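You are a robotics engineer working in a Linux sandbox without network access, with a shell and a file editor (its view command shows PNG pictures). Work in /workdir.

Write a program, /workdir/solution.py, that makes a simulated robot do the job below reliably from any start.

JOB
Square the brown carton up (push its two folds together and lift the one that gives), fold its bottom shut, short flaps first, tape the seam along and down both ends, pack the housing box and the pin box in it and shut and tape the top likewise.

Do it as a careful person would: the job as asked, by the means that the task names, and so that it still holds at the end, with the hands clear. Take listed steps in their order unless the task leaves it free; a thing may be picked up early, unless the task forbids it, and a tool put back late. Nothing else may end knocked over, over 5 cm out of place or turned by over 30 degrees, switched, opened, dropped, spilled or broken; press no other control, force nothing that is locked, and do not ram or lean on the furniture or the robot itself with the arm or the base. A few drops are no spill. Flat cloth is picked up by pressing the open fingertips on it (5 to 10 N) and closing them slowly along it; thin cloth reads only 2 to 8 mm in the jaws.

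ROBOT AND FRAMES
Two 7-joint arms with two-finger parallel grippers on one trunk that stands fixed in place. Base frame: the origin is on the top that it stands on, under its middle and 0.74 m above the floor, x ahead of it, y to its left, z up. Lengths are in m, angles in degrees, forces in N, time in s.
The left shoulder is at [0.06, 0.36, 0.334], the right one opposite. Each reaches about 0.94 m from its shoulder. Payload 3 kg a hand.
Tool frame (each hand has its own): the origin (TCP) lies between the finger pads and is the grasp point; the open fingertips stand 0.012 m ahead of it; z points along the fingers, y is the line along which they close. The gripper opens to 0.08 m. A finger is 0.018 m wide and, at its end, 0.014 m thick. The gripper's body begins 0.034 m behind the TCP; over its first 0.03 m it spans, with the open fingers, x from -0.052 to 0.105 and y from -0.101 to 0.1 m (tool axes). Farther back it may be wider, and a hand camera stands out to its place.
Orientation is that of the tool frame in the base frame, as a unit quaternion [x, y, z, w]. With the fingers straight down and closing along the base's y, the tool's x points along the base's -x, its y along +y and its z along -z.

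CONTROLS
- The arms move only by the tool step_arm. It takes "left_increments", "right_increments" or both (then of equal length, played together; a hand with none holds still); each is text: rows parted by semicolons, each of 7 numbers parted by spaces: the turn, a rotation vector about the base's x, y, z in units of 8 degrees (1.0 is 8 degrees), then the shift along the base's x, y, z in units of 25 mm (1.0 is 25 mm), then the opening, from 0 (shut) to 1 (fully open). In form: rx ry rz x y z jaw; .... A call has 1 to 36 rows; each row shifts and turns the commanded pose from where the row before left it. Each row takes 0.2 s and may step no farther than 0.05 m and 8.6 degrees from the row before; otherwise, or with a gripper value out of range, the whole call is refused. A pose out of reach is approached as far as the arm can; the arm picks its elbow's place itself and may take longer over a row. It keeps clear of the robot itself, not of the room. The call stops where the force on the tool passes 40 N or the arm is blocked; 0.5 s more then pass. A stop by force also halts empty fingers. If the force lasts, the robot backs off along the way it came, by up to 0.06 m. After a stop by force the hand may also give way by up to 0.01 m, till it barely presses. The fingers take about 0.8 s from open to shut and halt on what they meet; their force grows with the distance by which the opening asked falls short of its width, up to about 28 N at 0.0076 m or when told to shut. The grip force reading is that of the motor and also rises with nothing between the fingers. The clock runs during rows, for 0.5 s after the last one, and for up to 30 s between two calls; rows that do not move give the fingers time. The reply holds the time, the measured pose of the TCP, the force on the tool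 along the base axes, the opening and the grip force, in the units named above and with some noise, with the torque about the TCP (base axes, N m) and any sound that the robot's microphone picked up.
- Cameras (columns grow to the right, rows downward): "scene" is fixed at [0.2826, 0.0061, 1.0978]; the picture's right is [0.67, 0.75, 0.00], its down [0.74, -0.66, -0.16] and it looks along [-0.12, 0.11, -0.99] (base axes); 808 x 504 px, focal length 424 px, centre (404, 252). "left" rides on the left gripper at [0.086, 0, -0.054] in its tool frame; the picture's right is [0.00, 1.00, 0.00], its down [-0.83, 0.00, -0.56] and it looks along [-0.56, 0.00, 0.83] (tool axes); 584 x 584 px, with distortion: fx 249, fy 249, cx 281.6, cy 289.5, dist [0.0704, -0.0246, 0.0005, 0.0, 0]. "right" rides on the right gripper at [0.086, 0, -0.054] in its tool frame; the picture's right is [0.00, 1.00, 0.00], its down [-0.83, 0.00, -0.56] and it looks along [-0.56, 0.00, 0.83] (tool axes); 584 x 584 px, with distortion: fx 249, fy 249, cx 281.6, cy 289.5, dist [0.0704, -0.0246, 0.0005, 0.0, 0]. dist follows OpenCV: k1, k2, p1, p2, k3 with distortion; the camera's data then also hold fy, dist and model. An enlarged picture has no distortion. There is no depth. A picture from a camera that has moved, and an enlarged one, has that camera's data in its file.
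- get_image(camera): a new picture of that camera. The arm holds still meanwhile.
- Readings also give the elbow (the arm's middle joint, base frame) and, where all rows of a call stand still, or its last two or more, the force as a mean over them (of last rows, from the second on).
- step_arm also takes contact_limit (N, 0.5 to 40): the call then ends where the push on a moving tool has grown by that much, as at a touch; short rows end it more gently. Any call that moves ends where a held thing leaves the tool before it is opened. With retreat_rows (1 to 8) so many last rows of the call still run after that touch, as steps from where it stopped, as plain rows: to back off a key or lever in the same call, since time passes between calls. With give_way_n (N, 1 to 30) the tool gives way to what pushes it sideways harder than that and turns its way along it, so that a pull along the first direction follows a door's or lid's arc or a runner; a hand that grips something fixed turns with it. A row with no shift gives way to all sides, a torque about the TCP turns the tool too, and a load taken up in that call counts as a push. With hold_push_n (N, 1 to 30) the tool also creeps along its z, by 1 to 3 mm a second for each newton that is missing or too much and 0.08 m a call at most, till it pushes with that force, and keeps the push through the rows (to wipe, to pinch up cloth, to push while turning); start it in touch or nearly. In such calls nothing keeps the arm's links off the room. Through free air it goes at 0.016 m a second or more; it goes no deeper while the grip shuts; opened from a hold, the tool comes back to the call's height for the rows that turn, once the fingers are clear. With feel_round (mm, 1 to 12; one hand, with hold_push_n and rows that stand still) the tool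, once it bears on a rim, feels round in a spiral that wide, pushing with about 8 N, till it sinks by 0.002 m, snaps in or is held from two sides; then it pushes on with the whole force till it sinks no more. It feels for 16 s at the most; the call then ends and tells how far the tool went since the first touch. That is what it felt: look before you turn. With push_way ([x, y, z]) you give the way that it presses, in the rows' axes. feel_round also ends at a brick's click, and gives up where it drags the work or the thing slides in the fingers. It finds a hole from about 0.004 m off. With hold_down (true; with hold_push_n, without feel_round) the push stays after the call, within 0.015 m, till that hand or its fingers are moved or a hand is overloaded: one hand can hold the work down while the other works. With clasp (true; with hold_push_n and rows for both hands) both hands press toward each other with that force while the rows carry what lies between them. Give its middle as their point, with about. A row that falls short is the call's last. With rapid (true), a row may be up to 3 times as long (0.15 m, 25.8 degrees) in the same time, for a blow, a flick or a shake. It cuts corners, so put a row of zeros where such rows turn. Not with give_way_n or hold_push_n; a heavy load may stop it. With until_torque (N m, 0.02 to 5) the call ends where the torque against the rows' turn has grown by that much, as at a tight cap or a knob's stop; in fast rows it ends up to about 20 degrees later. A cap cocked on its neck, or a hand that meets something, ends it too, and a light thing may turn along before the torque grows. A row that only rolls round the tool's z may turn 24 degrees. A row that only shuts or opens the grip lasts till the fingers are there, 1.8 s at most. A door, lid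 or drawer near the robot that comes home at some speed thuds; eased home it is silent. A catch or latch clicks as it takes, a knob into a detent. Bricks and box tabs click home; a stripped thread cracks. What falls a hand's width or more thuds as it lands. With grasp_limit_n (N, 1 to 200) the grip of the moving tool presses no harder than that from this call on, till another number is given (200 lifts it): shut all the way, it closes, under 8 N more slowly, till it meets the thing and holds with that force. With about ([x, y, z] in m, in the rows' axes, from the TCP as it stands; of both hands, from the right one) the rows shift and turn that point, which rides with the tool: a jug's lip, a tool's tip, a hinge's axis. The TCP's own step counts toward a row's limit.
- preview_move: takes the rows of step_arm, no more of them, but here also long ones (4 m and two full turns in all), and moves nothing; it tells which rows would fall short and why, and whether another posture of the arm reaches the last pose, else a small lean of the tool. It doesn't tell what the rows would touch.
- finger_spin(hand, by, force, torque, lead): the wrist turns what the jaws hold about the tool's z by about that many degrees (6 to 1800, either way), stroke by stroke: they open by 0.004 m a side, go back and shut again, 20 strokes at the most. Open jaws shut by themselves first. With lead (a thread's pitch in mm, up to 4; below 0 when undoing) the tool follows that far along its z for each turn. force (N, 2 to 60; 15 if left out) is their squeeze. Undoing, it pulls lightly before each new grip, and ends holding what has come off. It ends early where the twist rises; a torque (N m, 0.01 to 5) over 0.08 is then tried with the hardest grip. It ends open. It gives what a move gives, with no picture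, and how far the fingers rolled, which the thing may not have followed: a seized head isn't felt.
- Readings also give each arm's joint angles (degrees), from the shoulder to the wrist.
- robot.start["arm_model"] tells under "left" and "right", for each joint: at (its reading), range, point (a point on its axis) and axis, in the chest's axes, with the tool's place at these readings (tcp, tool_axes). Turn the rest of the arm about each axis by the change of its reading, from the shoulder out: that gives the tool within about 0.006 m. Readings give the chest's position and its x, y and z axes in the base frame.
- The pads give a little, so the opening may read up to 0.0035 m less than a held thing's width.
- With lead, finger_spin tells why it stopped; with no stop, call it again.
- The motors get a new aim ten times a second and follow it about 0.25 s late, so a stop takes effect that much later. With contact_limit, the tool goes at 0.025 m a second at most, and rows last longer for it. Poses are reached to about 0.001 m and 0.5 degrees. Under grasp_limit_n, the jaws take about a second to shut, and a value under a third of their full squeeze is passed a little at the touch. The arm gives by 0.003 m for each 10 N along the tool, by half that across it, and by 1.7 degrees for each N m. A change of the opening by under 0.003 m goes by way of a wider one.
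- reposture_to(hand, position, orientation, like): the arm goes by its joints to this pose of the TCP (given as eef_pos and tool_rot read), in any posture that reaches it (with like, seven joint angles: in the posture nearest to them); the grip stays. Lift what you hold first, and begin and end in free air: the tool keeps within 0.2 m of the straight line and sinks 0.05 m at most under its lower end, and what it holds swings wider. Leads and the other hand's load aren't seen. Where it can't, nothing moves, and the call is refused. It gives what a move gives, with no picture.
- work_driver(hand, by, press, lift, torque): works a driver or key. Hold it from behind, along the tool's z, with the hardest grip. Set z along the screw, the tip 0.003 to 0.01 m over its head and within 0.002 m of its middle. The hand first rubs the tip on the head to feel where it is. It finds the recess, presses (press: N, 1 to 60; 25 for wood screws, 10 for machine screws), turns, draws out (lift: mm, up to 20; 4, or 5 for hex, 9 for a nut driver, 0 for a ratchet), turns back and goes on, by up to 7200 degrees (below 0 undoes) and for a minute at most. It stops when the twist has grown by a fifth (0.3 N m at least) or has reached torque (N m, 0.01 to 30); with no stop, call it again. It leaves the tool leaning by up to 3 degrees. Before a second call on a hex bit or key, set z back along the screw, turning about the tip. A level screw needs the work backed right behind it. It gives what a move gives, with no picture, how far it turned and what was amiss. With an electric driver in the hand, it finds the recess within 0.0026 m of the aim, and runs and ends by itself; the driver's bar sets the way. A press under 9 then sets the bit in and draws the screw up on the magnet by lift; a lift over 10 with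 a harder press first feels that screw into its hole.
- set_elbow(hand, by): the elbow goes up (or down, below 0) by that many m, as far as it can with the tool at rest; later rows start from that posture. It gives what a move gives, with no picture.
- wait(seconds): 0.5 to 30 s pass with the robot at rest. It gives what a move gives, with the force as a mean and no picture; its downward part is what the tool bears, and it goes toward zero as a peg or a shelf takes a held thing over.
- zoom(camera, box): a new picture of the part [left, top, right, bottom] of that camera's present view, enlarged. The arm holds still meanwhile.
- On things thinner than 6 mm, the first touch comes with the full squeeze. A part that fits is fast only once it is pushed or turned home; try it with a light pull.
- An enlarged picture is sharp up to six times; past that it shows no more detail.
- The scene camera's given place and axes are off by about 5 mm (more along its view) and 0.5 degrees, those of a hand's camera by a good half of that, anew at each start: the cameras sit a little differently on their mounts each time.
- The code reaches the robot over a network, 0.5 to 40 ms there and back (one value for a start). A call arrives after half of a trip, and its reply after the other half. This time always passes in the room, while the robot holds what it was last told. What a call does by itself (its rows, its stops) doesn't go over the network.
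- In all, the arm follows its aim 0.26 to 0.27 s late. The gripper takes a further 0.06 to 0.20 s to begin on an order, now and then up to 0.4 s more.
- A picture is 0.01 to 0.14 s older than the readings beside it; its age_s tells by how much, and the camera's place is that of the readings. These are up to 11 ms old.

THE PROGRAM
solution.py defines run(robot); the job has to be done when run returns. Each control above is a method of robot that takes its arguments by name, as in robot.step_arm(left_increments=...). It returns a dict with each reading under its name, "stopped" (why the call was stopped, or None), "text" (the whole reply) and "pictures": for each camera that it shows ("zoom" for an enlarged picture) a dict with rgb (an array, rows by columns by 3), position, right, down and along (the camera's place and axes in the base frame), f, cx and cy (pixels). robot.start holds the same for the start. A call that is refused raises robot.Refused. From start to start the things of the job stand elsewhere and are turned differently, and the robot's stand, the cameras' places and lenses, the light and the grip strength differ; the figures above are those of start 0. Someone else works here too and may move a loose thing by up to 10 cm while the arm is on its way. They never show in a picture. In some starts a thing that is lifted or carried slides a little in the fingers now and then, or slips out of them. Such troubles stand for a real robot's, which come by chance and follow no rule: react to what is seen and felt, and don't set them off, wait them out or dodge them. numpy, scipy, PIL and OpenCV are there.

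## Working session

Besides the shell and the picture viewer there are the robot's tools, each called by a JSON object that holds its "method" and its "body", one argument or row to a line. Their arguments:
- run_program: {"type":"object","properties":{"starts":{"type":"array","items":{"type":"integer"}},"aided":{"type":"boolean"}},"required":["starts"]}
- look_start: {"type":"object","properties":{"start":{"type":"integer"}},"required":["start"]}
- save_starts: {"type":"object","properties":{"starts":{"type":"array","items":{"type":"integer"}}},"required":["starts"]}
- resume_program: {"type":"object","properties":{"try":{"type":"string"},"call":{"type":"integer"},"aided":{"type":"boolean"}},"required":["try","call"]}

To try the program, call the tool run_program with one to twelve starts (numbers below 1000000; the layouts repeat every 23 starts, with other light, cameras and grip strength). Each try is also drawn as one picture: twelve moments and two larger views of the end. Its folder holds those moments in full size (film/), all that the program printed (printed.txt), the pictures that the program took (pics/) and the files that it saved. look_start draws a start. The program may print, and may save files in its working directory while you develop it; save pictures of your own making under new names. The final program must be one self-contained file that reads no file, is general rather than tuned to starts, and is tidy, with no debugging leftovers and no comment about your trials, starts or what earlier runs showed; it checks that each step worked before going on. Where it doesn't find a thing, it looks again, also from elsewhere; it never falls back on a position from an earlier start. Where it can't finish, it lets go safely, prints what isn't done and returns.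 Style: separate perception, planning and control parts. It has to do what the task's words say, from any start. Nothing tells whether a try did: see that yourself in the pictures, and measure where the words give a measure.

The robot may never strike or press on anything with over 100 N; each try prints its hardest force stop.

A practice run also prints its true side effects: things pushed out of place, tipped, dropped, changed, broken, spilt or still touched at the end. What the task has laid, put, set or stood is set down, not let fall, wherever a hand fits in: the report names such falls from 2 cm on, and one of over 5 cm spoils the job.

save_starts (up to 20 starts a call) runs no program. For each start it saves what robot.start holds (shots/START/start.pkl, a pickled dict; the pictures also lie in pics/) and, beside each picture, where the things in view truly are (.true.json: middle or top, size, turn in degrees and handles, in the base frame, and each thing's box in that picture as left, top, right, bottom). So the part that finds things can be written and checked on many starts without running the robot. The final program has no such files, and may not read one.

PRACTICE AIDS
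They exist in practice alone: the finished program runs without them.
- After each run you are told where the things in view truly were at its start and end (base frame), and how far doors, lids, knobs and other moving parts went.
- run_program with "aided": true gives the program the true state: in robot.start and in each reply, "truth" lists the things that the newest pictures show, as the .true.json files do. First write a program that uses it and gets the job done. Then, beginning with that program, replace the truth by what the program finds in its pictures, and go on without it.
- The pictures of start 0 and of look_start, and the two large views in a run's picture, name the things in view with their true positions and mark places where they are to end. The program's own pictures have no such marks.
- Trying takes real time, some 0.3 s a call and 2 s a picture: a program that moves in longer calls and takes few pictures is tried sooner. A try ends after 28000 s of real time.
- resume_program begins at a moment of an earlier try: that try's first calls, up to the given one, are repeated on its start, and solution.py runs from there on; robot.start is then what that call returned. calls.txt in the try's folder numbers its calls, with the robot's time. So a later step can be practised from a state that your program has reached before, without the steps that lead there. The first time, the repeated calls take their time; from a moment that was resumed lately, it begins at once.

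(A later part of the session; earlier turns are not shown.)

```bash
cd /workdir; sed -n 1,330p src/h_job.py
```

```text
# ======================================================================================
# The job: its steps
# ======================================================================================

WORK_X = 0.2                             # the carton is worked on here, between the arms and clear of the post
ASIDE = {"housing box": (0.25, 0.268), "pin box": (0.265, 0.367)}      # on the side away from the gun
TAPING_PLACES = ((0.2, 0.05, 2), (0.19, 0.05, -2.5), (0.18, 0.024, -2.2))     # x, y toward the gun's side, and yaw
OVERBEND = 136                           # the walls keep square once they have been this far
PINCH = 0.011                            # the jaws' aim as they crease a short flap
HOLD = 11                                # N with which the free hand holds the carton for the tape
TEAR = 0.17                              # tape that is drawn out this far parts


class Job:
    """Each step begins from what the bench knows, so it can be taken up again after a trouble."""

    def __init__(self, robot):
        self.rig = Rig(robot)
        self.room, self.bench = self.rig.room, Bench(self.rig)
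        self.gun_home = None             # where the gun belongs, while it is away from there
        self.stack = {}                  # the heights of the boxes in the carton

    @property
    def side(self):
        return self.bench.side

    @property
    def carton(self):
        return self.bench.carton

    def steps(self):
        return [("look the table over", self.survey),
                ("set the boxes aside", self.park_boxes),
                ("square the carton up", self.square_up),
                ("stand it bottom up", self.stand_up),
                ("fold the bottom's short flaps", self.fold_short_flaps),
                ("fold the bottom's long flaps", self.fold_long_flaps),
                ("tape the bottom", self.tape),
                ("turn the carton upright", self.turn_upright),
                ("pack the boxes", self.pack_boxes),
                ("fold the top's short flaps", self.fold_short_flaps),
                ("fold the top's long flaps", self.fold_long_flaps),
                ("tape the top", self.tape)]

    def do(self):
        steps = self.steps()
        while steps and self.attempt(*steps[0]):
            del steps[0]
        with suppress(Trouble):
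            self.rig.rest(LEFT, RIGHT)
        print("Not done: " + "; ".join(name for name, _ in steps) + "." if steps else "The carton is packed and taped.")

    def attempt(self, name, step):
        for _ in range(8):
            try:
                step()
                return True
            except Trouble as trouble:
                print(f"While trying to {name}: {trouble}.")
                self.let_go()
        return False

    def let_go(self):
        """Opens the hands a little and lifts them clear. The tape gun is put back first."""
        rig = self.rig
        if self.holds_gun():
            with suppress(Trouble):
                self.break_off()
        free = [-self.side] if self.holds_gun() else list(ARM_NAME)
        for arm in free:
            self.room.loads[arm] = NO_LOAD
            with suppress(Trouble):
                if rig.opening(arm) > 0.004:
                    rig.set_jaws({arm: min(max(rig.opening(arm) + 0.012, 0.06), JAW_SPAN)})
                if rig.tool(arm)[2, 3] < 0.3:
                    rig.shift(arm, Z * min(0.32 - rig.tool(arm)[2, 3], 0.18), stride=0.01, exact=False)
        for arm in free:
            with suppress(Trouble):
                rig.rest(arm)

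    def survey(self):
        self.rig.go({arm: [raised(self.rig.tool(arm), max(0.48 - self.rig.tool(arm)[2, 3], 0))] for arm in ARM_NAME},
                    stride=0.04, exact=False)
        self.rig.rest(LEFT, RIGHT)
        self.bench.survey()
        for arm in (-self.side, self.side):
            if arm not in self.rig.corrections:
                self.bench.true_camera(arm)

    def drag(self, arm, way, force=6, reach=0.02):
        """Follows a drag way with the fingertips pressed on the thing."""
        rig = self.rig
        if rig.go({arm: [way[0], raised(way[1], 0.012)]}, stride=0.01, contact_limit=10) or not rig.feel(arm, -Z * reach):
            raise Trouble("the fingertips did not find what they were to drag")
        rig.bear(arm, -Z, force)
        rig.bear(arm, -Z, force, way[1:-1], rest=1, stride=0.01, swing=2.5)
        rig.shift(arm, way[-1][:3, 3] - way[-2][:3, 3])

    # ---- the boxes

    def aside(self, name):
        return mirrored(flat_pose(*ASIDE[name], 0), -self.side)

    def astray(self, name):
        return np.linalg.norm(difference(self.bench.frames[name], self.aside(name))[0])

    def park_boxes(self):
        for name in sorted(BOX_SIZE, key=lambda name: -self.bench.frames[name][0, 3]):
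            if self.astray(name) > 0.01:
                self.carry_box(name, self.aside(name), 0.045)

    def pack_boxes(self):
        bench = self.bench
        for name in sorted(set(BOX_SIZE) - set(self.stack), key=lambda name: bench.sizes[name][2]):
            floor = BOARD + sum(self.stack.values())
            for _ in range(3):
                if bench.packed(name, floor):
                    break
                self.rig.rest(-self.side)
                self.carry_box(name, raised(self.carton.frame, floor), self.carton.middle + OPEN_END + 0.015, narrow=True)
            else:
                raise Trouble(f"the {name} does not lie in the carton's middle")
            self.stack[name] = bench.sizes[name][2]

    def reach_box(self, name, goal, height, narrow):
        """Brings the hand over a box and returns the way to carry it. Where the hand has no room, room is made first."""
        bench, arm, touch = self.bench, self.side, (name, "table") + (CARTON, *self.stack) * narrow

        def grip_ways(frame):
            return box_ways(frame, bench.sizes[name], goal, height, narrow)

        for _ in range(5):
            if best_score(self.room, arm, grip_ways(bench.frames[name]), touch) > 0.08:
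                self.rig.set_jaws({arm: JAW_SPAN - 0.004})
                if way := bench.approach(arm, name, grip_ways, touch):
                    return way
            elif narrow:
                box = max(set(BOX_SIZE) - set(self.stack), key=self.astray)
                self.slide_box(box, self.aside(box))
            else:
                self.slide_box(name, flat_pose(WORK_X, np.clip(bench.frames[name][1, 3], -0.15, 0.15), 0))
        raise Trouble(f"the {name} is out of reach")

    def slide_box(self, name, place):
        bench, arm = self.bench, self.side
        presses = [press_pose(0, 0, bench.sizes[name][2], yaw, 35, turn(Z, arm * toward) @ X)
                   for yaw in (0, 180, 180 - arm * 90) for toward in (0, 45)]

        def drag_ways(frame):
            return [drag_way(press, [flat_pose(*frame[:2, 3], 0), place]) for press in presses]

        if way := bench.approach(arm, name, drag_ways, (name, "table")):
            self.rig.set_jaws({arm: 0})
            self.drag(arm, way)
            bench.put(name, moved(bench.frames[name], way[-2][:3, 3] - way[1][:3, 3]))

    def carry_box(self, name, goal, height, narrow=False):
        rig, arm = self.rig, self.side
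        above, pick, lifted, over, put, away = self.reach_box(name, goal, height, narrow)
        width = self.bench.sizes[name][1]
        rig.go({arm: [above, raised(pick, 0.055)]})
        if rig.go({arm: [pick]}, stride=0.005, contact_limit=6):
            raise Trouble(f"a finger met something beside the {name}")
        rig.set_jaws({arm: 0}, rest=6)
        if abs(rig.opening(arm) + 0.002 - width) > 0.005:
            raise Trouble(f"the fingers missed the {name}")
        try:
            self.set_down(arm, [lifted, over, raised(put, HOVER)])
        except Blocked:
            self.set_down(arm, [raised(rig.tool(arm), lifted[2, 3] - rig.tool(arm)[2, 3]), lifted, raised(pick, HOVER)])
            raise
        rig.set_jaws({arm: width + 0.01})
        self.bench.put(name, goal)
        rig.go({arm: [raised(put, 0.03), away]}, stride=0.012)

    def set_down(self, arm, way):
        """Takes what the hand holds along a way, and lowers it at the end till it stands."""
        self.rig.go({arm: way}, stride=0.015)
        if not self.rig.feel(arm, -Z * (HOVER + 0.012)):
            raise Blocked("a held thing found no ground")

    # ---- squaring up

    def square_up(self):
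        if self.bench.tube is None or self.bench.find_tube() < 25:
            self.draw_flat_carton()
        if self.bench.opening < 78:
            self.raise_walls(self.bench.opening)
            self.rig.rest(self.side)
            self.bench.find_tube()
        if abs(self.bench.opening - 90) > 12:
            raise Trouble("the carton does not stay square")

    def draw_flat_carton(self):
        side, arm, bench = self.side, -self.side, self.bench
        goal, to_tube = flat_pose(WORK_X + 0.005, side * (WIDTH / 2 - 0.055), 0), pose(-Y * side * WIDTH / 2)
        self.rig.rest(side)
        frame = bench.look_at(arm, CARTON) if bench.tube is None else bench.tube @ np.linalg.inv(to_tube)
        for tries in range(5):
            if steps_between(frame, goal, 0.008 + 0.002 * tries, 2 + tries / 2) == 1:
                return bench.put_tube(frame @ to_tube, 2)
            if steps_between(frame, goal, 0.045, 35) == 1:
                self.align_flat_carton([frame, goal])
            else:
                frames = [frame, flat_pose(WORK_X, 0.6 * frame[1, 3] + 0.4 * goal[1, 3], 0), goal]
                presses = [press_pose(x, -side * y, 3 * BOARD, yaw)
                           for x in (0, 0.05) for y in (0.05, 0.11) for yaw in range(0, 360, 90)]
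                way = self.rig.begin(arm, [drag_way(press, frames) for press in presses], (CARTON, "table"))
                self.rig.set_jaws({arm: JAW_SPAN})
                self.drag(arm, way)
            bench.put(CARTON, goal)
            frame = bench.look_at(arm, CARTON)
        raise Trouble("the flat carton does not come to the middle")

    def align_flat_carton(self, frames):
        """One hand can draw the flat carton along, but it takes two to turn it."""
        rig = self.rig
        ways = rig.begin_both({arm: align_ways(arm, self.side, frames) for arm in ARM_NAME}, (CARTON, "table"))
        rig.set_jaws(dict.fromkeys(ARM_NAME, 0))
        rig.go({arm: [raised(way[1], 0.012)] for arm, way in ways.items()}, stride=0.01, contact_limit=10)
        if not all(rig.feel(arm, -Z * 0.024, force=5) for arm in ARM_NAME):
            raise Trouble("the fingertips did not find the flat carton")
        rig.play({arm: [raised(way[1], 0.002), *way[1:]] for arm, way in ways.items()}, stride=0.006)
        rig.rest(self.side)

    def raise_walls(self, first):
        """Pushes the two folds together and lifts the one that gives, from an opening to past square."""
        rig, side = self.rig, self.side
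        tube = moved(self.bench.tube, -side * slid(first))

        def ways(*stations):
            return {arm: [tube @ mirrored(hand(*station), side) for station in stations]
                    for arm, hand in ((-side, stop_pose), (side, lift_pose))}

        openings = [first] + [opening for opening in (5, 10, 20, *range(30, 70, 5), 70, 80, 93) if opening > first]
        plan = ways((first, -0.015), *((opening, 0) for opening in openings))
        plan[side] += ways((110, 0), (OVERBEND, 0))[side]
        rig.begin_both({arm: [[raised(way[0], 0.05), *way]] for arm, way in plan.items()}, (CARTON, "table"))
        rig.set_jaws({-side: 0.06, side: 0})
        if rig.go({arm: way[:1] for arm, way in plan.items()}, stride=0.005, contact_limit=8):
            raise Trouble("a hand came down on the carton")
        squeeze, needed = 0.002, 21 if first < 25 else 2
        rig.go(ways((first, squeeze)), stride=0.004, rest=3)
        while (force := side * rig.force(side)[1]) < needed:
            if squeeze > 0.016:
                raise Trouble("the hands found no carton between them")
            step = np.clip((needed + 3 - force) / 5000, 0.0005, 0.003)
            rig.play(ways((first, squeeze), (first, squeeze + step)), rest=3)
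            squeeze += step
        eased = np.diff(np.interp(openings, (5, 10, 20, 30, 40, 50), (0, 0.0005, 0.002, 0.004, 0.004, 0.002)))
        for start, end, ease in zip(openings, openings[1:], eased):
            step = np.clip((8 - force) / 2500, -0.002, 0.002) * (start >= 30) - ease
            rig.play(ways((start, squeeze), (end, squeeze + step)), stride=0.005, rest=3)
            squeeze, force = squeeze + step, side * rig.force(side)[1]
            if end == 30 and force > 25:
                raise Trouble("the fold does not give")
        self.bench.put_tube(moved(tube, side * slid(90)), 90)
        rig.bear(side, rig.tool(side)[:3, 2], 20, rest=14, hold_down=True)      # till the hand's body lies on the upper wall
        if rig.tool(side)[2, 3] < WIDTH - 0.02:
            raise Trouble("the fold slipped off the fingertips")
        rig.go({-side: [moved(rig.tool(-side), -side * Y * 0.01), moved(rig.tool(-side), -side * Y * 0.035 + Z * 0.02)]}, stride=0.005)
        rig.rest(-side)
        arc = ways(*((opening, 0) for opening in np.linspace(93, OVERBEND, 7)))[side]
        rig.bear(side, -Z, 20, arc[:3], rest=1, stride=0.005)
        rig.bear(side, -Z, 12, arc[2:], rest=45, stride=0.005)
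        rig.play({side: [arc[-1], *(raised(tool, 0.008) for tool in arc[::-1]), raised(arc[0], 0.05)]}, stride=0.004)

    # ---- turning it over

    def clasp(self, stations):
        """Takes the carton between the fingertips through stations (centre, roll, lean, lean_to)."""
        rig = self.rig

        def off(arm, station):
            return raised(clasp_pose(arm, *station, gap=0.016), 0.012)

        ways = {arm: [clasp_pose(arm, *station) for station in stations] for arm in ARM_NAME}
        rig.set_jaws(dict.fromkeys(ARM_NAME, 0))
        rig.begin_both({arm: [[off(arm, stations[0]), *way, off(arm, stations[-1])]] for arm, way in ways.items()}, (CARTON,))
        rig.go({arm: [clasp_pose(arm, *stations[0], gap=gap) for gap in (0.008, 0.002)] for arm in ARM_NAME}, stride=0.004)
        rig.go({arm: [] for arm in ARM_NAME}, rest=10, clasp=True, hold_push_n=10)
        span = [left[1, 3] - right[1, 3] for left, right in ((rig.tool(LEFT), rig.tool(RIGHT)), (ways[LEFT][0], ways[RIGHT][0]))]
        if abs(span[0] - span[1]) > 0.012:
            raise Trouble("the hands found no carton between them")
        rig.play(ways, stride=0.01, clasp=True, hold_push_n=10)
        rig.go({arm: [moved(rig.tool(arm), arm * Y * 0.008), moved(rig.tool(arm), arm * Y * 0.018 + Z * 0.012)]
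                for arm in ARM_NAME}, stride=0.004)

    def stand_up(self):
        if not self.carton:
            start, air, end = raised(self.bench.tube, WIDTH / 2 + BOARD), pose((0.235, 0, 0.19)), pose((WORK_X, 0, OPEN_END))
            roll = 97 * self.side
            try:
                self.clasp([(start, 0, 26, 8), (raised(start, 0.03), 0, 26, 8)]
                           + [(air, part, 26, 8) for part in np.linspace(0, roll, 11)]
                           + [(raised(end, 0.02), roll, 26, 8), (end, roll, 26, 8)])
            except Trouble:
                self.let_go()
                self.bench.find_tube()
                raise
            self.bench.put_carton(Carton(WORK_X, 0, 0, OPEN_END))
        self.bench.find_carton()

    def shift_carton(self, goal, slack=1):
        """Slides the standing carton to a place, with light fingertips on its long flaps. These give, so the hand turns too far."""
        rig, arm = self.rig, -self.side
        for tries in range(6):
            carton, near = self.carton, slack + tries / 3
            if steps_between(carton.frame, goal, 0.004 * near, 1.5 * near) == 1:
                return
            above = 0.045 * cos(carton.bends["+x"]) / sin(carton.bends["+x"])
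            presses = [press_pose(0, 0, carton.top + above, yaw) for yaw in (0, 180)]
            frames = [carton.frame, goal @ flat_pose(0, 0, np.clip(2 * (yaw_of(goal) - carton.yaw), -5 - tries, 5 + tries)), goal]
            way = rig.begin(arm, [drag_way(press, frames) for press in presses], (CARTON,))
            rig.set_jaws({arm: JAW_SPAN})
            self.drag(arm, way, force=5, reach=0.02 + above)
            self.bench.put_carton(replace(carton, x=goal[0, 3], y=goal[1, 3], yaw=yaw_of(goal)))
            self.bench.find_carton()
        raise Trouble("the carton does not come to its place")

    def turn_upright(self):
        below = 0.019
        if self.carton.middle > UPRIGHT_MIDDLE:
            self.bench.find_carton()
            self.shift_carton(flat_pose(WORK_X, 0, 0))
            start, air = raised(self.carton.frame, self.carton.middle - below), pose((0.235, 0, 0.18))
            end = pose((WORK_X, 0, SHUT_END + 0.0015 + below))
            self.clasp([(start, 176, 27, 9), (raised(start, 0.025), 176, 27, 9)]
                       + [(air, roll, 27, 9) for roll in np.linspace(176, -18, 21)]
                       + [(raised(end, 0.03), -18, 27, 20), (end, -18, 27, 20)])
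```

```bash
cd /workdir; sed -n 330,580p src/h_job.py
```

```text
                       + [(raised(end, 0.03), -18, 27, 20), (end, -18, 27, 20)])
            self.bench.put_carton(Carton(WORK_X, 0, 0, UPRIGHT_MIDDLE))
        self.bench.find_carton()

    # ---- the flaps

    def fold_short_flaps(self):
        """Each is folded by the arm from the other side, which has more room there."""
        for arm in (-self.side, self.side):
            flap = "+y" if arm == RIGHT else "-y"
            if self.carton.bends[flap] < 80:
                self.bench.find_carton([flap], arm)
                if self.carton.bends[flap] < FOLDED:
                    self.fold_flap(arm, flap)
                self.crease_flap(arm, flap)

    def fold_long_flaps(self):
        self.fold_short_flaps()
        self.bench.find_carton(LONG_FLAPS)
        for flap in LONG_FLAPS:
            if self.carton.bends[flap] < FOLDED:
                self.fold_flap(-self.side, flap)

    def fold_flap(self, arm, flap):
        """Leads a flap down to level by its edge. It springs half way back."""
        rig, bends = self.rig, np.linspace(self.carton.bends[flap], 90, 19)
        ways = [[raised(way[0], 0.03), *way] for way in edge_ways(self.carton, flap, bends)]
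        _, first, *arc = rig.begin(arm, ways, (CARTON,))
        rig.set_jaws({arm: 0})
        rig.go({arm: [raised(first, 0.006)]}, stride=0.01)
        if not rig.feel(arm, -Z * 0.013, force=2, stride=0.001):
            raise Trouble("the fingertips missed a flap's edge")
        presses = np.interp(bends[1:], (30, 50), (0.0018, 0.0008))      # a steep flap follows only by friction
        arc = [raised(tool, rig.tool(arm)[2, 3] - first[2, 3] - press) for tool, press in zip(arc, presses)]
        if rig.go({arm: arc}, stride=0.004, rest=3, contact_limit=25):
            if flap in LONG_FLAPS:
                self.bench.put_carton(replace(self.carton, bends={**self.carton.bends, **dict.fromkeys(SHORT_FLAPS, 75)}))
            raise Trouble("a flap is in the way of another")
        rig.go({arm: [*arc[:6:-2], raised(arc[7], 0.05)]}, stride=0.008)
        self.bench.put_carton(replace(self.carton, bends={**self.carton.bends, flap: SPRUNG}))
        self.bench.find_carton([flap], arm)
        if self.carton.bends[flap] < FOLDED:
            raise Trouble("a flap did not follow the fingertips")

    def crease_flap(self, arm, flap):
        """Pinches a short flap against its wall, so that it stays down by itself."""
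        rig = self.rig
        way = rig.begin(arm, [[raised(way[0], 0.04), *way] for way in crease_ways(self.carton, flap)], (CARTON,))
        rig.set_jaws({arm: CREASE_JAWS})
        if rig.go({arm: way}, stride=0.005, contact_limit=20):
            raise Trouble("a finger met the carton's rim")
        spring = rig.force(arm)[2]
        for jaws, rest in ((0.05, 3), (0.03, 3), (PINCH, 4), (PINCH, 8), (0.03, 2), (0.05, 2), (CREASE_JAWS, 2)):
            with suppress(Slipped):      # the flap glides along the finger that bends it
                rig.set_jaws({arm: jaws}, rest)
            spring = max(spring, rig.force(arm)[2])
        rig.go({arm: [way[-3], way[-5], raised(way[-5], 0.1)]}, stride=0.008)
        if spring < 1.3:
            raise Trouble("a short flap escaped the pinch")
        self.bench.put_carton(replace(self.carton, bends={**self.carton.bends, flap: CREASED}))

    # ---- the tape

    def tape(self):
        if self.gun_home is not None:
            self.take_gun()
            self.return_gun()
        self.bench.find_carton(LONG_FLAPS)
        least = min(self.carton.bends[flap] for flap in LONG_FLAPS)
        if least > 80 and self.bench.taped():
            return
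        if least < FOLDED:
            self.fold_long_flaps()
        plan = self.bring_to_tape()
        self.hold_shut(plan.holder)
        self.take_gun()
        self.run_tape(plan)
        self.return_gun()
        if not self.bench.taped():
            raise Trouble("the tape does not lie along the seam and down both ends")

    def bring_to_tape(self):
        """Slides the carton to where the arms have most room to tape it, and returns the plan for that."""
        def rating(place):
            plans = [plan_taping(self.room, self.side, replace(place, yaw=place.yaw + by), gun_grip()) for by in (-1.2, 1.2)]
            return min(plan.score if plan else -1 for plan in plans)

        goal = max((replace(self.carton, x=x, y=y * self.side, yaw=yaw, shear=0) for x, y, yaw in TAPING_PLACES), key=rating)
        for slack in (1, 0.4):
            self.shift_carton(goal.frame, slack)
            plan = plan_taping(self.room, self.side, self.carton, gun_grip())
            if plan and plan.score > 0:
                return plan
        raise Trouble("the arms have no room to tape")

    def hold_shut(self, option):
        """The free hand shuts the long flaps and keeps them so. Its fingers close as the flaps' edges near each other."""
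        rig, arm = self.rig, -self.side
        _, above, *way = option.way
        rig.travel(arm, option.path[0])
        rig.set_jaws({arm: JAW_SPAN})
        rig.go({arm: [above]}, stride=0.01)
        for tool, (aside, _) in zip(way, hold_spots()):
            rig.jaws[arm] = min(2 * aside / abs(tool[:3, 1] @ self.carton.frame[:3, 0]), JAW_SPAN)
            with suppress(Slipped):
                rig.go({arm: [raised(tool, 0.002)]}, stride=0.003, rest=0, contact_limit=30)
        rig.bear(arm, -Z, HOLD, rest=16, hold_down=True)
        if not -0.008 < rig.tool(arm)[2, 3] - way[-1][2, 3] < 0.003:
            raise Trouble("the long flaps do not shut")

    def back_up(self, way):
        """The free hand presses on the shut carton, so that the gun cannot take that along."""
        rig, arm = self.rig, -self.side
        rig.set_jaws({arm: 0.05})
        rig.go({arm: [raised(way[-1], 0.015)]}, stride=0.01)
        if not rig.feel(arm, -Z * 0.025):
            raise Trouble("the fingertips did not find the carton")
        rig.bear(arm, -Z, HOLD, rest=12, hold_down=True)

    def release(self, way):
        self.rig.go({-self.side: [raised(way[-1], 0.012), way[0]]}, stride=0.008, exact=False)
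        self.rig.rest(-self.side)

    def run_tape(self, plan):
        """Rolls the gun up one end, along the seam and down the other end, and tips it to cut."""
        rig, arm = self.rig, self.side
        legs, along = tape_legs(self.carton, gun_grip()), self.carton.frame[:3, 1]
        firm = np.interp(rig.grip(arm), (15, 20, 34), (0.5, 0.66, 1))      # in a weak grip, a full push twists the gun

        def roll(leg, direction, force, **manner):
            rig.bear(arm, direction, force * firm, rest=12)
            rig.bear(arm, direction, force * firm, legs[leg], **{"rest": 1, "stride": 0.003, "swing": 2, **manner})

        def roll_on_wall(leg, direction):
            if not rig.feel(arm, direction * 0.025, force=3):
                raise Trouble("the roller found no wall")
            roll(leg, direction, 7.5)

        @contextmanager
        def unrolling(rips):
            before = len(rig.sounds)
            yield
            if len(rig.sounds) < before + rips or "snap" in rig.sounds[before:]:
                raise Trouble("the tape does not come off the roll as it should")

        rig.travel(arm, plan.gun.path[0])
        rig.go({arm: legs["near"]}, stride=0.005)
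        with unrolling(2):
            roll_on_wall("up", -along)
        with unrolling(1):
            rig.play({arm: legs["over"]}, stride=0.003)
            roll("lock", -Z, 9)
        self.bench.put_carton(self.carton.shut)
        self.release(plan.holder.way)
        with unrolling(6):
            roll("along", -Z, 9, stride=0.004)
        rig.travel(-arm, plan.backstop.path[0])
        self.back_up(plan.backstop.way)
        roll("end", -Z, 9)
        rig.play({arm: legs["round"]}, stride=0.003)
        roll_on_wall("down", along)
        roll("cut", along, 7.5, rest=6, swing=1.5)
        if self.tape_runs():
            raise Trouble("the tape was not cut")
        rig.play({arm: legs["away"]}, stride=0.005)
        with suppress(Blocked):
            self.release(plan.backstop.way)

    def tape_runs(self):
        """Whether tape joins the gun to the carton: it rips as it comes off the roll, and snaps as it parts."""
        return self.rig.sounds[-1:] == ["rip"]

    def break_off(self):
        """Draws the gun away till its tape parts, while the free hand holds the carton, and puts it back."""
        rig, arm, carton = self.rig, self.side, self.carton
        roller = carry_points(np.linalg.inv(carton.frame) @ rig.tool(arm) @ np.linalg.inv(gun_grip()), ROLLER)
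        outward = np.sign(roller[1]) * Y
        if np.all(np.abs(roller) < (WIDTH / 2, LENGTH / 2 + 0.05, carton.top + 0.04)):
            rig.shift(arm, outward * 0.012 + Z * 0.012, stride=0.004, exact=False)
        if self.tape_runs():
            with suppress(Trouble):
                if rig.tool(-arm)[2, 3] > carton.top + 0.04:
                    self.back_up(rig.begin(-arm, backstop_ways(carton) + hold_ways(carton), (CARTON,)))
                rig.bear(-arm, -Z, HOLD, hold_down=True)
            pulls = [[moved(rig.tool(arm), TEAR * pull / np.linalg.norm(pull))] for pull in (Z + X, Z, Z + outward, Z + X + outward)]
            rig.go({arm: rig.onward(arm, pulls, (CARTON,)) or pulls[0]}, stride=0.005, exact=False)
        if rig.tool(-arm)[2, 3] < carton.top + 0.06:
            rig.shift(-arm, Z * 0.07, stride=0.006, exact=False)
        rig.rest(-arm)
        self.return_gun()

    def holds_gun(self):
        return self.gun_home is not None and GUN not in self.room.blocks and 0.012 < self.rig.opening(self.side) < 0.045

    def free_gun(self):
        """Looks at the gun, and slides it a little if it lies too near the arm's foot to be gripped."""
        rig, arm, touch = self.rig, self.side, (GUN, "table")
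        for _ in range(3):
            frame = self.bench.look_at(arm, GUN)
            if best_score(self.room, arm, [gun_way(frame)], touch) > 0.12:
                return frame
            outward = frame[:2, 3] - (SHOULDER[0], -arm * SHOULDER[1])
            spots = [moved(frame, np.r_[outward / np.linalg.norm(outward) * by, 0]) for by in (0.015, 0.022, 0.029, 0.04, 0.06, 0.09)]
            spot = next((spot for spot in spots if best_score(self.room, arm, [gun_way(spot)], touch) > 0.3), None)
            if spot is None:
                break
            presses = [press_pose(*ROLL[:2], 2 * GUN_HALF_THICKNESS, yaw, lean, X) for yaw in (0, 90, 180) for lean in (15, 35)]
            way = rig.begin(arm, [drag_way(press, [frame, spot], 0.03) for press in presses], touch)
            rig.set_jaws({arm: 0})
            self.drag(arm, way, force=8)
            self.bench.put(GUN, spot)
        raise Trouble("the tape gun is out of reach")

    def take_gun(self):
        if self.holds_gun():
            return
        rig, arm, frame = self.rig, self.side, self.free_gun()
        above, pick = rig.begin(arm, [gun_way(frame)], (GUN, "table"))
        rig.set_jaws({arm: 0.06})
        if rig.go({arm: [raised(pick, 0.005)]}, stride=0.005, contact_limit=6):
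            raise Trouble("a finger met something beside the tape gun's handle")
        if not rig.feel(arm, -Z * 0.013, force=3, stride=0.001):
            raise Trouble("the hand did not come down on the tape gun's handle")
        rig.set_jaws({arm: 0}, rest=8)
        if not 0.017 < rig.opening(arm) < 0.025:
            raise Trouble("the fingers missed the tape gun's handle")
        if self.gun_home is None:
            self.gun_home = frame
        self.room.blocks.pop(GUN)
        self.room.loads[arm] = gun_load(gun_grip())
        rig.go({arm: [above]}, stride=0.01, exact=False)

    def return_gun(self):
        rig, arm = self.rig, self.side
        _, home = rig.begin(arm, [gun_way(self.gun_home)], ("table",))
        self.set_down(arm, [raised(home, HOVER)])
        rig.set_jaws({arm: 0.06}, rest=6)
        self.room.loads[arm] = NO_LOAD
        self.bench.put(GUN, self.gun_home)
        self.gun_home = None
        rig.shift(arm, Z * 0.05)
        rig.rest(arm)


def run(robot):
    Job(robot).do()
```

```bash
cd /workdir; cat src/g_bench.py; cat src/b_shapes.py
```

```text
# ======================================================================================
# The job: keeping track of the things
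# ======================================================================================

GUN_EXTENT = cuboid((-0.154, -0.063, 0), (0.154, 0.063, 2 * GUN_HALF_THICKNESS))
FLAT_EXTENT = cuboid((-OPEN_END, -(LENGTH + WIDTH) / 2, 0), (OPEN_END, (LENGTH + WIDTH) / 2, 3 * BOARD))


class Bench:
    """Knows where the things are, and looks for them."""

    def __init__(self, rig):
        self.rig, self.room = rig, rig.room
        self.frames = {}                 # of the boxes, the gun and the flat carton
        self.sizes = dict(BOX_SIZE)      # as each box lies
        self.side = None                 # of the fold that gives; the tape gun lies there too
        self.tube, self.opening = None, 0.0
        self.carton = None

    def put(self, name, frame):
        extent = {GUN: GUN_EXTENT, CARTON: FLAT_EXTENT}[name] if name not in self.sizes else box_shape(self.sizes[name])[0]
        self.frames[name] = frame
        self.room.blocks[name] = [Block.around(frame, extent)]

    def put_tube(self, frame, opening):
        self.tube, self.opening = frame, opening
        self.room.blocks[CARTON] = [Block.around(frame, tube_shape(opening, self.side)[0])]

    def put_carton(self, carton):
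        self.carton = carton
        self.room.blocks[CARTON] = [Block.around(*board) for board in carton.boards()]

    def view_from(self, arm, tools):
        self.rig.begin(arm, [[tool] for tool in tools])
        return self.rig.view(arm)

    def view_over(self, arm, place, height):
        sides = [turn(Z, yaw) @ X for yaw in range(0, 360, 45)]
        return self.view_from(arm, [hand_down(vec(*place[:2], height) + 0.02 * side, side) for side in sides])

    def overviews(self, arm):
        """A view ahead, and one over the arm's own side of the table."""
        return [self.view_from(arm, [hand_down((0.32, arm * 0.13, 0.52), -X)]),
                self.view_from(arm, [hand_down((0.27, arm * 0.36, 0.48), X)])]

    # ---- what lies on the table

    def pick_out(self, name, views, floor=0.0):
        """Notes where a thing is if one of the views shows it well, and tells whether one does."""
        def best(find, *details):
            return max((find(view, *details) for view in views), key=lambda m: m.agreement * m.visible)

        if name in self.sizes:
            lies = [self.sizes[name]] + [BOX_SIZE[name][order] for order in ([0, 1, 2], [0, 2, 1], [1, 2, 0])]
            match = first_good(best(find_box, BOX_COLOUR[name], size, floor) for size in lies)
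        else:
            match = best(find_gun if name == GUN else find_flat_carton)
        if not match.good(0.6):
            return False
        if name in self.sizes:
            self.sizes[name] = match.size
        self.put(name, raised(flat_pose(*match.values), floor))
        return True

    def search(self, name):
        """Looks for a thing from place after place."""
        self.rig.rest(LEFT, RIGHT)
        if self.pick_out(name, [self.rig.view()]):
            return
        for arm in ARM_NAME:
            for place in ((0.2, 0), (0.25, arm * 0.3), (0.2, arm * 0.6), (0, arm * 0.6), (0.45, arm * 0.3)):
                if self.pick_out(name, [self.view_over(arm, place, 0.47)]):
                    return
            self.rig.rest(arm)
        raise Trouble(f"the {name} is nowhere to be seen")

    def survey(self):
        views = [view for arm in ARM_NAME for view in self.overviews(arm)]
        if leaflet := find_leaflet(views[::2]):
            frame, first, last = leaflet
            self.room.blocks["leaflet"] = [Block.around(frame, cuboid((-0.008, first, 0), (0.05, last, LEAFLET_HEIGHT)))]
        for name in (*BOX_SIZE, GUN, CARTON):
            if not self.pick_out(name, views):
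                self.search(name)
        self.side = LEFT if sum(giving_side(view, self.frames[CARTON]) for view in views) > 0 else RIGHT

    def true_camera(self, arm):
        """Looks at a box with the hand turned one way and the opposite way. The box lies half way between."""
        name = min(BOX_SIZE, key=lambda name: np.linalg.norm(self.frames[name][:2, 3] - (0.25, 0)))
        self.rig.rest(-arm)
        for _ in range(3):
            box, seen = self.frames[name][:3, 3], []
            places = [box + part * (vec(0.3, 0, 0) - box) for part in (0.3, 0.6)]
            ways = [[hand_down(place + Z * 0.3, turn(Z, yaw + by) @ (place - box)) for by in (-90, 0, 90)][::order]
                    for place in places for yaw in (0, 180) for order in (1, -1)]
            for part in np.array_split(self.rig.begin(arm, ways), [1]):
                self.rig.go({arm: part}, swing=8, rest=3)
                view = self.rig.view(arm)
                if not self.pick_out(name, [view]):
                    self.search(name)
                    break
                seen.append(self.frames[name][:3, 3])
            if len(seen) == 2 and np.linalg.norm(seen[1] - seen[0]) < 0.035:
                self.rig.corrections[arm] = camera_correction(view, seen[1], np.mean(seen, 0))
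                return
        raise Trouble(f"the {name} is not seen twice in one place")

    def look_at(self, arm, name):
        if not self.pick_out(name, [self.view_over(arm, self.frames[name][:2, 3] + (0.03, 0), 0.36)]):
            self.search(name)
        return self.frames[name]

    def approach(self, arm, name, ways_for, touch):
        """Brings a hand over a thing, looks at it from there, and returns the way for where it is.

        There is no way (None) if it is not where it was thought to be.
        """
        self.rig.begin(arm, ways_for(self.frames[name]), touch)
        view = self.rig.view(arm)
        for neighbour in set(BOX_SIZE) - {name}:
            if self.frames[neighbour][2, 3] < BOARD / 2:
                self.pick_out(neighbour, [view])
        if not self.pick_out(name, [view], self.frames[name][2, 3]):
            self.search(name)
            return None
        here = self.rig.tool(arm)
        return self.rig.onward(arm, [way for way in ways_for(self.frames[name]) if steps_between(here, way[0], 0.025, 12) == 1], touch)

    # ---- the carton

    def find_tube(self):
        """Looks at the carton on its long wall, and tells how far it is open."""
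        arm, middle = -self.side, carry_points(self.tube, tube_shape(self.opening, self.side)[0].mean(0))
        for height in (0.39, 0.5):
            tools = [hand_down((x, middle[1] + y, height), X) for x in (0.33, 0.37) for y in (0, arm * 0.04)]
            match = fit_tube(self.view_from(arm, tools), self.tube, self.side, self.opening)
            if match.good():
                self.put_tube(flat_pose(*match.values[:3]), match.values[3])
                return self.opening
        raise Trouble("the carton is not to be seen")

    def find_carton(self, doubts=(), arm=None):
        """Looks at the standing carton from above, and returns the view."""
        arm = arm or -self.side
        self.rig.rest(-arm)
        for above in (0.17, 0.28):
            view = self.view_over(arm, (self.carton.x, self.carton.y), self.carton.middle + OPEN_END + above)
            carton, match = fit_carton(view, self.carton, doubts)
            if match.good():
                self.put_carton(carton)
                return view
        raise Trouble("the carton is not to be seen")

    def packed(self, name, floor):
        """Whether a box lies in the carton's middle, clear of where the short flaps swing."""
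        view, carton = self.find_carton(), self.carton
        match = find_box(view, BOX_COLOUR[name], self.sizes[name], floor)
        frame = raised(flat_pose(*match.values), floor)
        corners = carry_points(np.linalg.inv(carton.frame) @ frame, box_shape(self.sizes[name])[0])
        reach = np.abs(corners).max(0)
        if match.good(0.5, 0.4) and reach[0] < WIDTH / 2 + 0.015 and reach[1] < LENGTH / 2:
            self.put(name, frame)
            return reach[1] < LENGTH / 2 - FLAP + 0.008
        return False

    def taped(self):
        """Whether tape lies along the whole seam and down both ends."""
        if not seam_taped(self.find_carton(), self.carton):
            return False
        for end in (self.side, -self.side):
            self.rig.rest(end)
            tools = [self.carton.frame @ hand_down((x, end * 0.15, self.carton.top + 0.08), turn(Z, yaw) @ Y * end)
                     for x in (0, 0.04) for yaw in (0, 25, -25)]
            if not end_taped(self.view_from(-end, tools), self.carton, end):
                return False
        return True
# ======================================================================================
# The things' shapes: each is a list of convex solids, given by their corners
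# ======================================================================================

GUN, CARTON = "tape gun", "carton"

LENGTH, WIDTH, BOARD, FLAP = 0.24, 0.17, 0.004, 0.086      # the carton, between its hinges
SHORT_HINGE, LONG_HINGE = 0.047, 0.0505                     # from the walls' middle
OPEN_END, SHUT_END = LONG_HINGE + FLAP, LONG_HINGE + BOARD
UPRIGHT_MIDDLE = SHUT_END - 0.002                           # the shut bottom gives a little
SHORT_FLAPS, LONG_FLAPS = ("+y", "-y"), ("+x", "-x")
SPRUNG, CREASED = 46, 95                                    # where a flap rests once folded level, and once pinched
FOLDED = 35                                                 # a flap bent less than this has not been down

BOX_SIZE = {"housing box": vec(0.125, 0.054, 0.03), "pin box": vec(0.085, 0.056, 0.04)}
BOX_COLOUR = {"housing box": "blue", "pin box": "green"}

LEAFLET_WIDTH, LEAFLET_HEIGHT, LEAFLET_LEAN = 0.42, 0.3, 28

# The gun's frame: x toward its nose, z up as it lies, the origin at half its thickness.
GUN_HALF_THICKNESS = 0.029
ROLLER, ROLLER_RADIUS = vec(0.1415, -0.049, 0), 0.012
ROLL, ROLL_RADIUS = vec(0.0375, 0.011, 0), 0.0535
HANDLE = cuboid((-0.152, -0.026, -0.015), (-0.018, -0.004, 0.015))
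GUN_SPHERES = np.array([[x, -0.015, 0, 0.02] for x in (-0.135, -0.1, -0.07)]
                       + [[*ROLL + 0.028 * vec(cos(a), sin(a), 0), 0.031] for a in range(0, 360, 60)]
                       + [[0.1, -0.03, 0, 0.03], [*ROLLER, 0.025]])


def tube_section(opening):
    """Hinges (y, z) of the carton on its long wall: near fold, foot, far fold, shoulder."""
    rise = WIDTH * vec(cos(opening), sin(opening))
    near, foot = vec(-LENGTH / 2, BOARD), vec(LENGTH / 2, BOARD)
    return np.array([near, foot, foot + rise, near + rise])


def tube_shape(opening, side):
    """The carton on its long wall, with the fold that gives on the given side."""
    hinges, slant = tube_section(opening), vec(sin(opening), -cos(opening)) / 4
    outward = BOARD * np.array([(0, -1), slant, (0, 1), -slant])
    corners = np.vstack([hinges + outward, np.roll(hinges, -1, 0) + outward])
    return [np.array([[x, side * y, z] for x in (-OPEN_END, OPEN_END) for y, z in corners])]


@dataclass
class Carton:
    """The carton on end. Its seam runs along its y, and `bends` are those of the upper flaps."""
    x: float
    y: float
    yaw: float
    middle: float                        # height of the walls' middle
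    shear: float = 0.0
    bends: dict = field(default_factory=lambda: dict.fromkeys(SHORT_FLAPS + LONG_FLAPS, 0.0))

    @property
    def frame(self):
        return flat_pose(self.x, self.y, self.yaw)

    @property
    def top(self):
        return self.middle + SHUT_END

    @property
    def shut(self):
        return replace(self, bends=dict.fromkeys(self.bends, 90.0))

    def hinge(self, flap):
        """A flap's hinge in the carton's frame: x runs along it, y points into the carton."""
        sign, across = (1 if flap[0] == "+" else -1), turn(Z, self.shear) @ X
        if flap in SHORT_FLAPS:
            return pose(sign * Y * LENGTH / 2 + Z * (self.middle + SHORT_HINGE), axes(Z, -sign * across))
        return pose(sign * across * WIDTH / 2 + Z * (self.middle + LONG_HINGE), axes(Z, sign * Y))

    def boards(self):
        """The four walls, then the four upper flaps: each as a frame and its corners in that frame."""
        walls, flaps = [], []
        for flap, bend in self.bends.items():
            hinge = self.frame @ self.hinge(flap)
            half = (WIDTH if flap in SHORT_FLAPS else LENGTH) / 2
            walls.append((hinge, cuboid((-half, -BOARD, -hinge[2, 3]), (half, 0, 0))))
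            flaps.append((hinge @ pose(rotation=turn(X, -bend)), cuboid((0.002 - half, -BOARD, 0), (half - 0.002, 0, FLAP))))
        return walls + flaps

    def shape(self):
        solids = [carry_points(*board) for board in self.boards()]
        return [np.vstack(solids[:4])] + solids[4:]


def box_shape(size):
    return [cuboid(size * (-0.5, -0.5, 0), size * (0.5, 0.5, 1))]


def gun_shape():
    rim = [ROLL + ROLL_RADIUS * vec(cos(a), sin(a), 0) + Z * z for a in range(0, 360, 15) for z in (-0.024, 0.024)]
    return [HANDLE, np.array(rim)]
```

```bash
cd /workdir; cat dev/drive.py; ls runs | tail -8; cat runs/093_start36/printed.txt | head -80
```

```text
"""dev harness: logs, pickles the job at each stage, resumes."""
import sys,pickle,json,time,os,traceback,glob
sys.path.insert(0,'/workdir/dev')
import numpy as np, main
from main import *
np.set_printoptions(precision=4,suppress=True,linewidth=200)
class Proxy:
    def __init__(s,robot,n0=0,verbose=False):
        s._r=robot; s.n=n0; s.start=robot.start; s.Refused=robot.Refused; s.truth=robot.start.get('truth'); s.verbose=verbose; s.t=robot.start['time_s']; s.pic=0
    def __getattr__(s,name):
        f=getattr(s._r,name)
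        def call(**kw):
            try: r=f(**kw)
            except s.Refused as e:
                print(f'   [{s.n}] REFUSED {name} {str(e)[:60]}',*(refusal(kw) if name=='reposture_to' else ())); raise
            s.n+=1; s.t=r.get('time_s',s.t)
            if name in('get_image','zoom'):
                s.pic+=1
                if 'truth' in r: s.truth=r['truth']
                if kw.get('camera')=='scene': print(f'   [{s.n}|pic{s.pic}] scene',truth('carton'))
            extra=[l[:260] for l in r.get('text','').split('\n') if name in('step_arm','reposture_to','wait') and l and not l.startswith(('time_s','left_','right_','chest')) and 'so far' not in l and 'joints allow' not in l]
            if name=='step_arm' and (s.verbose or [e for e in extra if 'as much as' not in e]):
                hs=[h for h in('left','right') if h+'_increments' in kw or np.linalg.norm(r.get(h+'_contact_force',0))>8]
                print(f'   [{s.n}]',*[f"{h[0]} p{np.round(r[h+'_eef_pos'],4).tolist()} F{r[h+'_contact_force']} o{r[h+'_opening']}{' g%.0f'%r[h+'_grasp_force'] if r[h+'_grasp_force']>15 else ''} q{np.round(r[h+'_joint angles']).astype(int).tolist()}" for h in hs],{k:v for k,v in kw.items() if 'incr' not in k and k!='push_way'} or '',*extra)
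            elif name=='reposture_to' and (hs:=[h for h in('left','right') if np.linalg.norm(r.get(h+'_contact_force',0))>8]): print(f'   [{s.n}]',*[f"{h[0]} p{np.round(r[h+'_eef_pos'],4).tolist()} F{r[h+'_contact_force']} rp" for h in hs],*extra)
            elif extra and name!='step_arm': print(f'   [{s.n}] {name}',*extra)
            if PEEK[0] and name=='step_arm' and JOB[0].holds_gun() and abs(JOB[0].rig.tool(JOB[0].side)[1,3])<0.4: peek(s,r)
            return r
        return call
PEEK=[False]
def peek(s,r):
    job=JOB[0]; job.rig._note(r); T={}
    for c in('scene',ARM_NAME[-job.side]):
        q=s._r.get_image(camera=c); s.n+=1; T.update({t['name']:t for t in q['truth']})
    G=job.rig.tool(job.side)@np.linalg.inv(gun_grip())
    pickle.dump((G,T,job.carton),open(f'peek_{s.n:04d}.pkl','wb'))
P=None; QUIET=[False]; JOB=[None]
def refusal(kw):
    import sc
    job=JOB[0]; arm=1 if kw['hand']=='left' else -1; a=job.room.joints[arm]; b=np.array(kw['like']); o=Option(0,None,np.linspace(a,b,10))
    return kw['hand'],a.round().astype(int).tolist(),b.round().astype(int).tolist(),sc.parts(job.room,arm,o),sc.who(job.room,arm,o)
def short(n): return n.replace('brown carton','C').replace(' bottom flap','B').replace(' top flap','T').replace(' wall','W').replace('left','l').replace('right','r').replace('front','f').replace('back','k').replace(' ','')
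def truth(*keys):
    if keys==('carton',):
        T={short(t['name']):t for t in P.truth or [] if 'carton' in t['name']}
        W=[np.array(T[k]['centre']) for k in('ClW','CrW','CfW','CkW') if k in T]
        return ' '.join(f"{k[1:]}:"+(f"{t['now']:.0f}" if 'now' in t else f"{t.get('centre',t.get('top'))},{t.get('yaw')}") for k,t in sorted(T.items()))
    return ' '.join(f"{short(t['name'])}:"+(f"{t['now']:.0f}" if 'now' in t else f"{t.get('centre',t.get('top'))},{t.get('yaw')}"+(f",t{t['tilt']}" if t.get('tilt') else '')) for t in sorted(P.truth or [],key=lambda t:t['name']) if any(k in t['name'] for k in keys))
def spy(name,keys):
    f=getattr(main,name)
    def g(*a,**k):
        r=f(*a,**k); m=r[-1] if isinstance(r,tuple) else r
        if name in('fit_tube','fit_carton'):
            v=a[0]; pickle.dump((name,(v.rgb,v.frame,v.focal,v.centre,v.lens,v.blockers),a[1:],P.truth),open(f'fit_{P.n:04d}.pkl','wb'))
        if QUIET[0]: return r
        if name=='find_box': keys[:]=[{'blue':'housing','green':'pin box'}[a[1]]]
        print(f'   [{P.n}|pic{P.pic}] {name}',(f'{m.values.round(3).tolist()} a{m.agreement:.2f} v{m.visible:.2f}' if isinstance(m,Match) else f'{m.x:.4f} {m.y:.4f} {m.yaw:.2f}' if isinstance(m,Carton) else m),'|',truth(*keys)); return r
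    setattr(main,name,g)
def spies():
    for n,k in (('find_box',['box']),('find_gun',['gun']),('find_flat_carton',['carton']),('fit_tube',['carton']),('fit_carton',['carton'])): spy(n,k)
    for n in('seam_taped','end_taped'): spy(n,[])
    rk=main.ranked
    def ranked(room,arm,found):
        r=rk(room,arm,found)
        if not r or r[0].score<0.5: print(f'   [{P.n}] plan {ARM_NAME[arm]}',f'{r[0].score:.2f} {r[0].path[0].round().astype(int).tolist()}' if r else f'NONE best {max([o.score for o in found],default=-9):.2f}')
        return r
    main.ranked=ranked
def run(robot,resume=None,until=None,verbose=False,extra=None,once=True):
    global P
    spies()
    if resume:
        k,n,job=pickle.load(open(f'/workdir/runs/{resume[0]}/state_{resume[1]}.pkl','rb')); P=Proxy(robot,n,verbose); job.rig.robot=P; patch(job)
    else: k=0; P=Proxy(robot,0,verbose); job=Job(P)
    steps=job.steps(); JOB[0]=job
    try:
        for i in range(k,len(steps)+1):
            job.rig.robot=None; pickle.dump((i,P.n,job),open(f'state_{i}.pkl','wb')); job.rig.robot=P
            if i==len(steps) or i==until: print(f'== reached {i} call {P.n} t {P.t:.0f}'); break
            print(f'== {i} {steps[i][0]} call {P.n} t {P.t:.0f}'); QUIET[0]=i==0
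            if once: steps[i][1]()
            elif not job.attempt(*steps[i]): print('GAVE UP'); break
        if extra: extra(job,P)
    except Exception:
        print('FAILED',''.join(traceback.format_exc().splitlines(True)[-9:]))
def patch(job):
    job.rig.sounds=[]; job.rig.__dict__.setdefault('corrections',{})
def job_at(robot,tr,stage,n=0,verbose=False):
    global P
    spies()
    k,_,job=pickle.load(open(f'/workdir/runs/{tr}/state_{stage}.pkl','rb')); P=Proxy(robot,n,verbose); job.rig.robot=P; patch(job); job.rig._note(robot.start); JOB[0]=job
    return job
def quiet(robot,**k):
    out=sys.stdout; t=time.time()
    with open('log.txt','w',buffering=1) as f:
        sys.stdout=f
        try: run(robot,**{'once':False,**k})
        finally: sys.stdout=out
    L=open('log.txt').read().split('\n'); print(*[l[:170] for l in L if l.startswith(('While','GAVE','FAILED','== reached','main.','Not done')) or 'Error' in l][-12:],f'real {time.time()-t:.0f}s',sep='\n')
089_start82
090_start82
091_start34
091_start36
091_start39
091_start47
092_start36
093_start36
time_s: 782.4
left_eef_pos: [0.1518, -0.0065, 0.2009]
left_tool_rot: [0.732, 0.681, -0.002, -0.002]
left_contact_force: [-0.2, 3.3, 12.1]
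left_mean force: [0.15, 2.99, 11.54]
left_still pressing with: 11
left_wrist_torque: [0.03, 0.13, -0.01]
left_opening: 0.0497
left_grasp_force: 0.1
left_joint angles: [-31.1, 58.4, 104.0, 153.1, -62.7, 67.9, 26.4]
left_elbow: [0.3238, 0.4262, 0.5164]
right_eef_pos: [0.1592, -0.3081, 0.312]
right_tool_rot: [-0.24, 0.717, 0.353, -0.551]
right_contact_force: [-0.3, -0.6, -3.1]
right_mean force: [0.0, 0.22, -4.11]
right_wrist_torque: [-0.23, 0.1, -0.03]
right_opening: 0.0222
right_grasp_force: 21.0
right_joint angles: [-3.2, -20.9, 1.3, 159.0, 14.5, 122.6, -41.9]
right_elbow: [0.0267, -0.355, 0.6607]
right joints allow a turn about the tool's z of: [70.0, -190.0]
chest position: [-0.0001, -0.0001, 0.334]
chest axes: [[1.0, 0.0, 0.0], [0.0, 1.0, 0.0], [0.0, 0.0, 1.0]]
feel [ 0.1596 -0.2926  0.3123] [ 0.9  0.1 -3.5] [-0.2, 0.04, -0.01] 0.022 []
0 [ 0.1604 -0.2891  0.3115] [ 0.4 -3.5 -3.5] [-0.64, 0.12, -0.01] 0.0224 []
1 [ 0.1597 -0.2864  0.3123] [ 0.6 -3.7 -3.8] [-0.66, 0.07, -0.05] 0.0227 []
2 [ 0.1602 -0.2839  0.3125] [ 0.2 -3.9 -4.5] [-0.7, 0.13, 0.02] 0.023 []
3 [ 0.1597 -0.2816  0.3121] [-0.1 -4.  -3.5] [-0.71, 0.05, -0.02] 0.0234 []
4 [ 0.16   -0.2787  0.3119] [-0.5 -3.4 -4.7] [-0.74, 0.09, 0.0] 0.024 []
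time_s: 793.6
left_eef_pos: [0.1518, -0.0065, 0.2008]
left_tool_rot: [0.732, 0.681, -0.002, -0.002]
left_contact_force: [0.2, 3.2, 11.3]
left_mean force: [0.09, 2.94, 11.7]
left_still pressing with: 11
left_wrist_torque: [0.04, 0.12, -0.02]
left_opening: 0.0497
left_grasp_force: 0.0
left_joint angles: [-31.1, 58.4, 104.0, 153.1, -62.7, 67.9, 26.4]
left_elbow: [0.3238, 0.4262, 0.5164]
right_eef_pos: [0.16, -0.2787, 0.3119]
right_tool_rot: [-0.235, 0.721, 0.347, -0.552]
right_contact_force: [-0.5, -3.4, -4.7]
right_mean force: [-0.54, -3.72, -3.67]
right_wrist_torque: [-0.74, 0.09, 0.0]
right_opening: 0.024
right_grasp_force: 20.6
right_joint angles: [-0.9, -21.0, 4.2, 159.0, 20.2, 121.8, -38.1]
right_elbow: [0.0233, -0.3525, 0.6606]
right joints allow a turn about the tool's z of: [70.0, -180.0]
chest position: [-0.0001, -0.0001, 0.334]
chest axes: [[1.0, 0.0, 0.0], [0.0, 1.0, 0.0], [0.0, 0.0, 1.0]]
off [ 0.1591 -0.3076  0.3115] [-1.3  0.1 -4.9] [-0.24, 0.04, -0.01] 0.024 []
   [380|pic1] scene 
off [ 0.1588 -0.3379  0.3327] [ 0.3 -0.6 -4.5] [-0.17, 0.02, 0.02] 0.024 []
```

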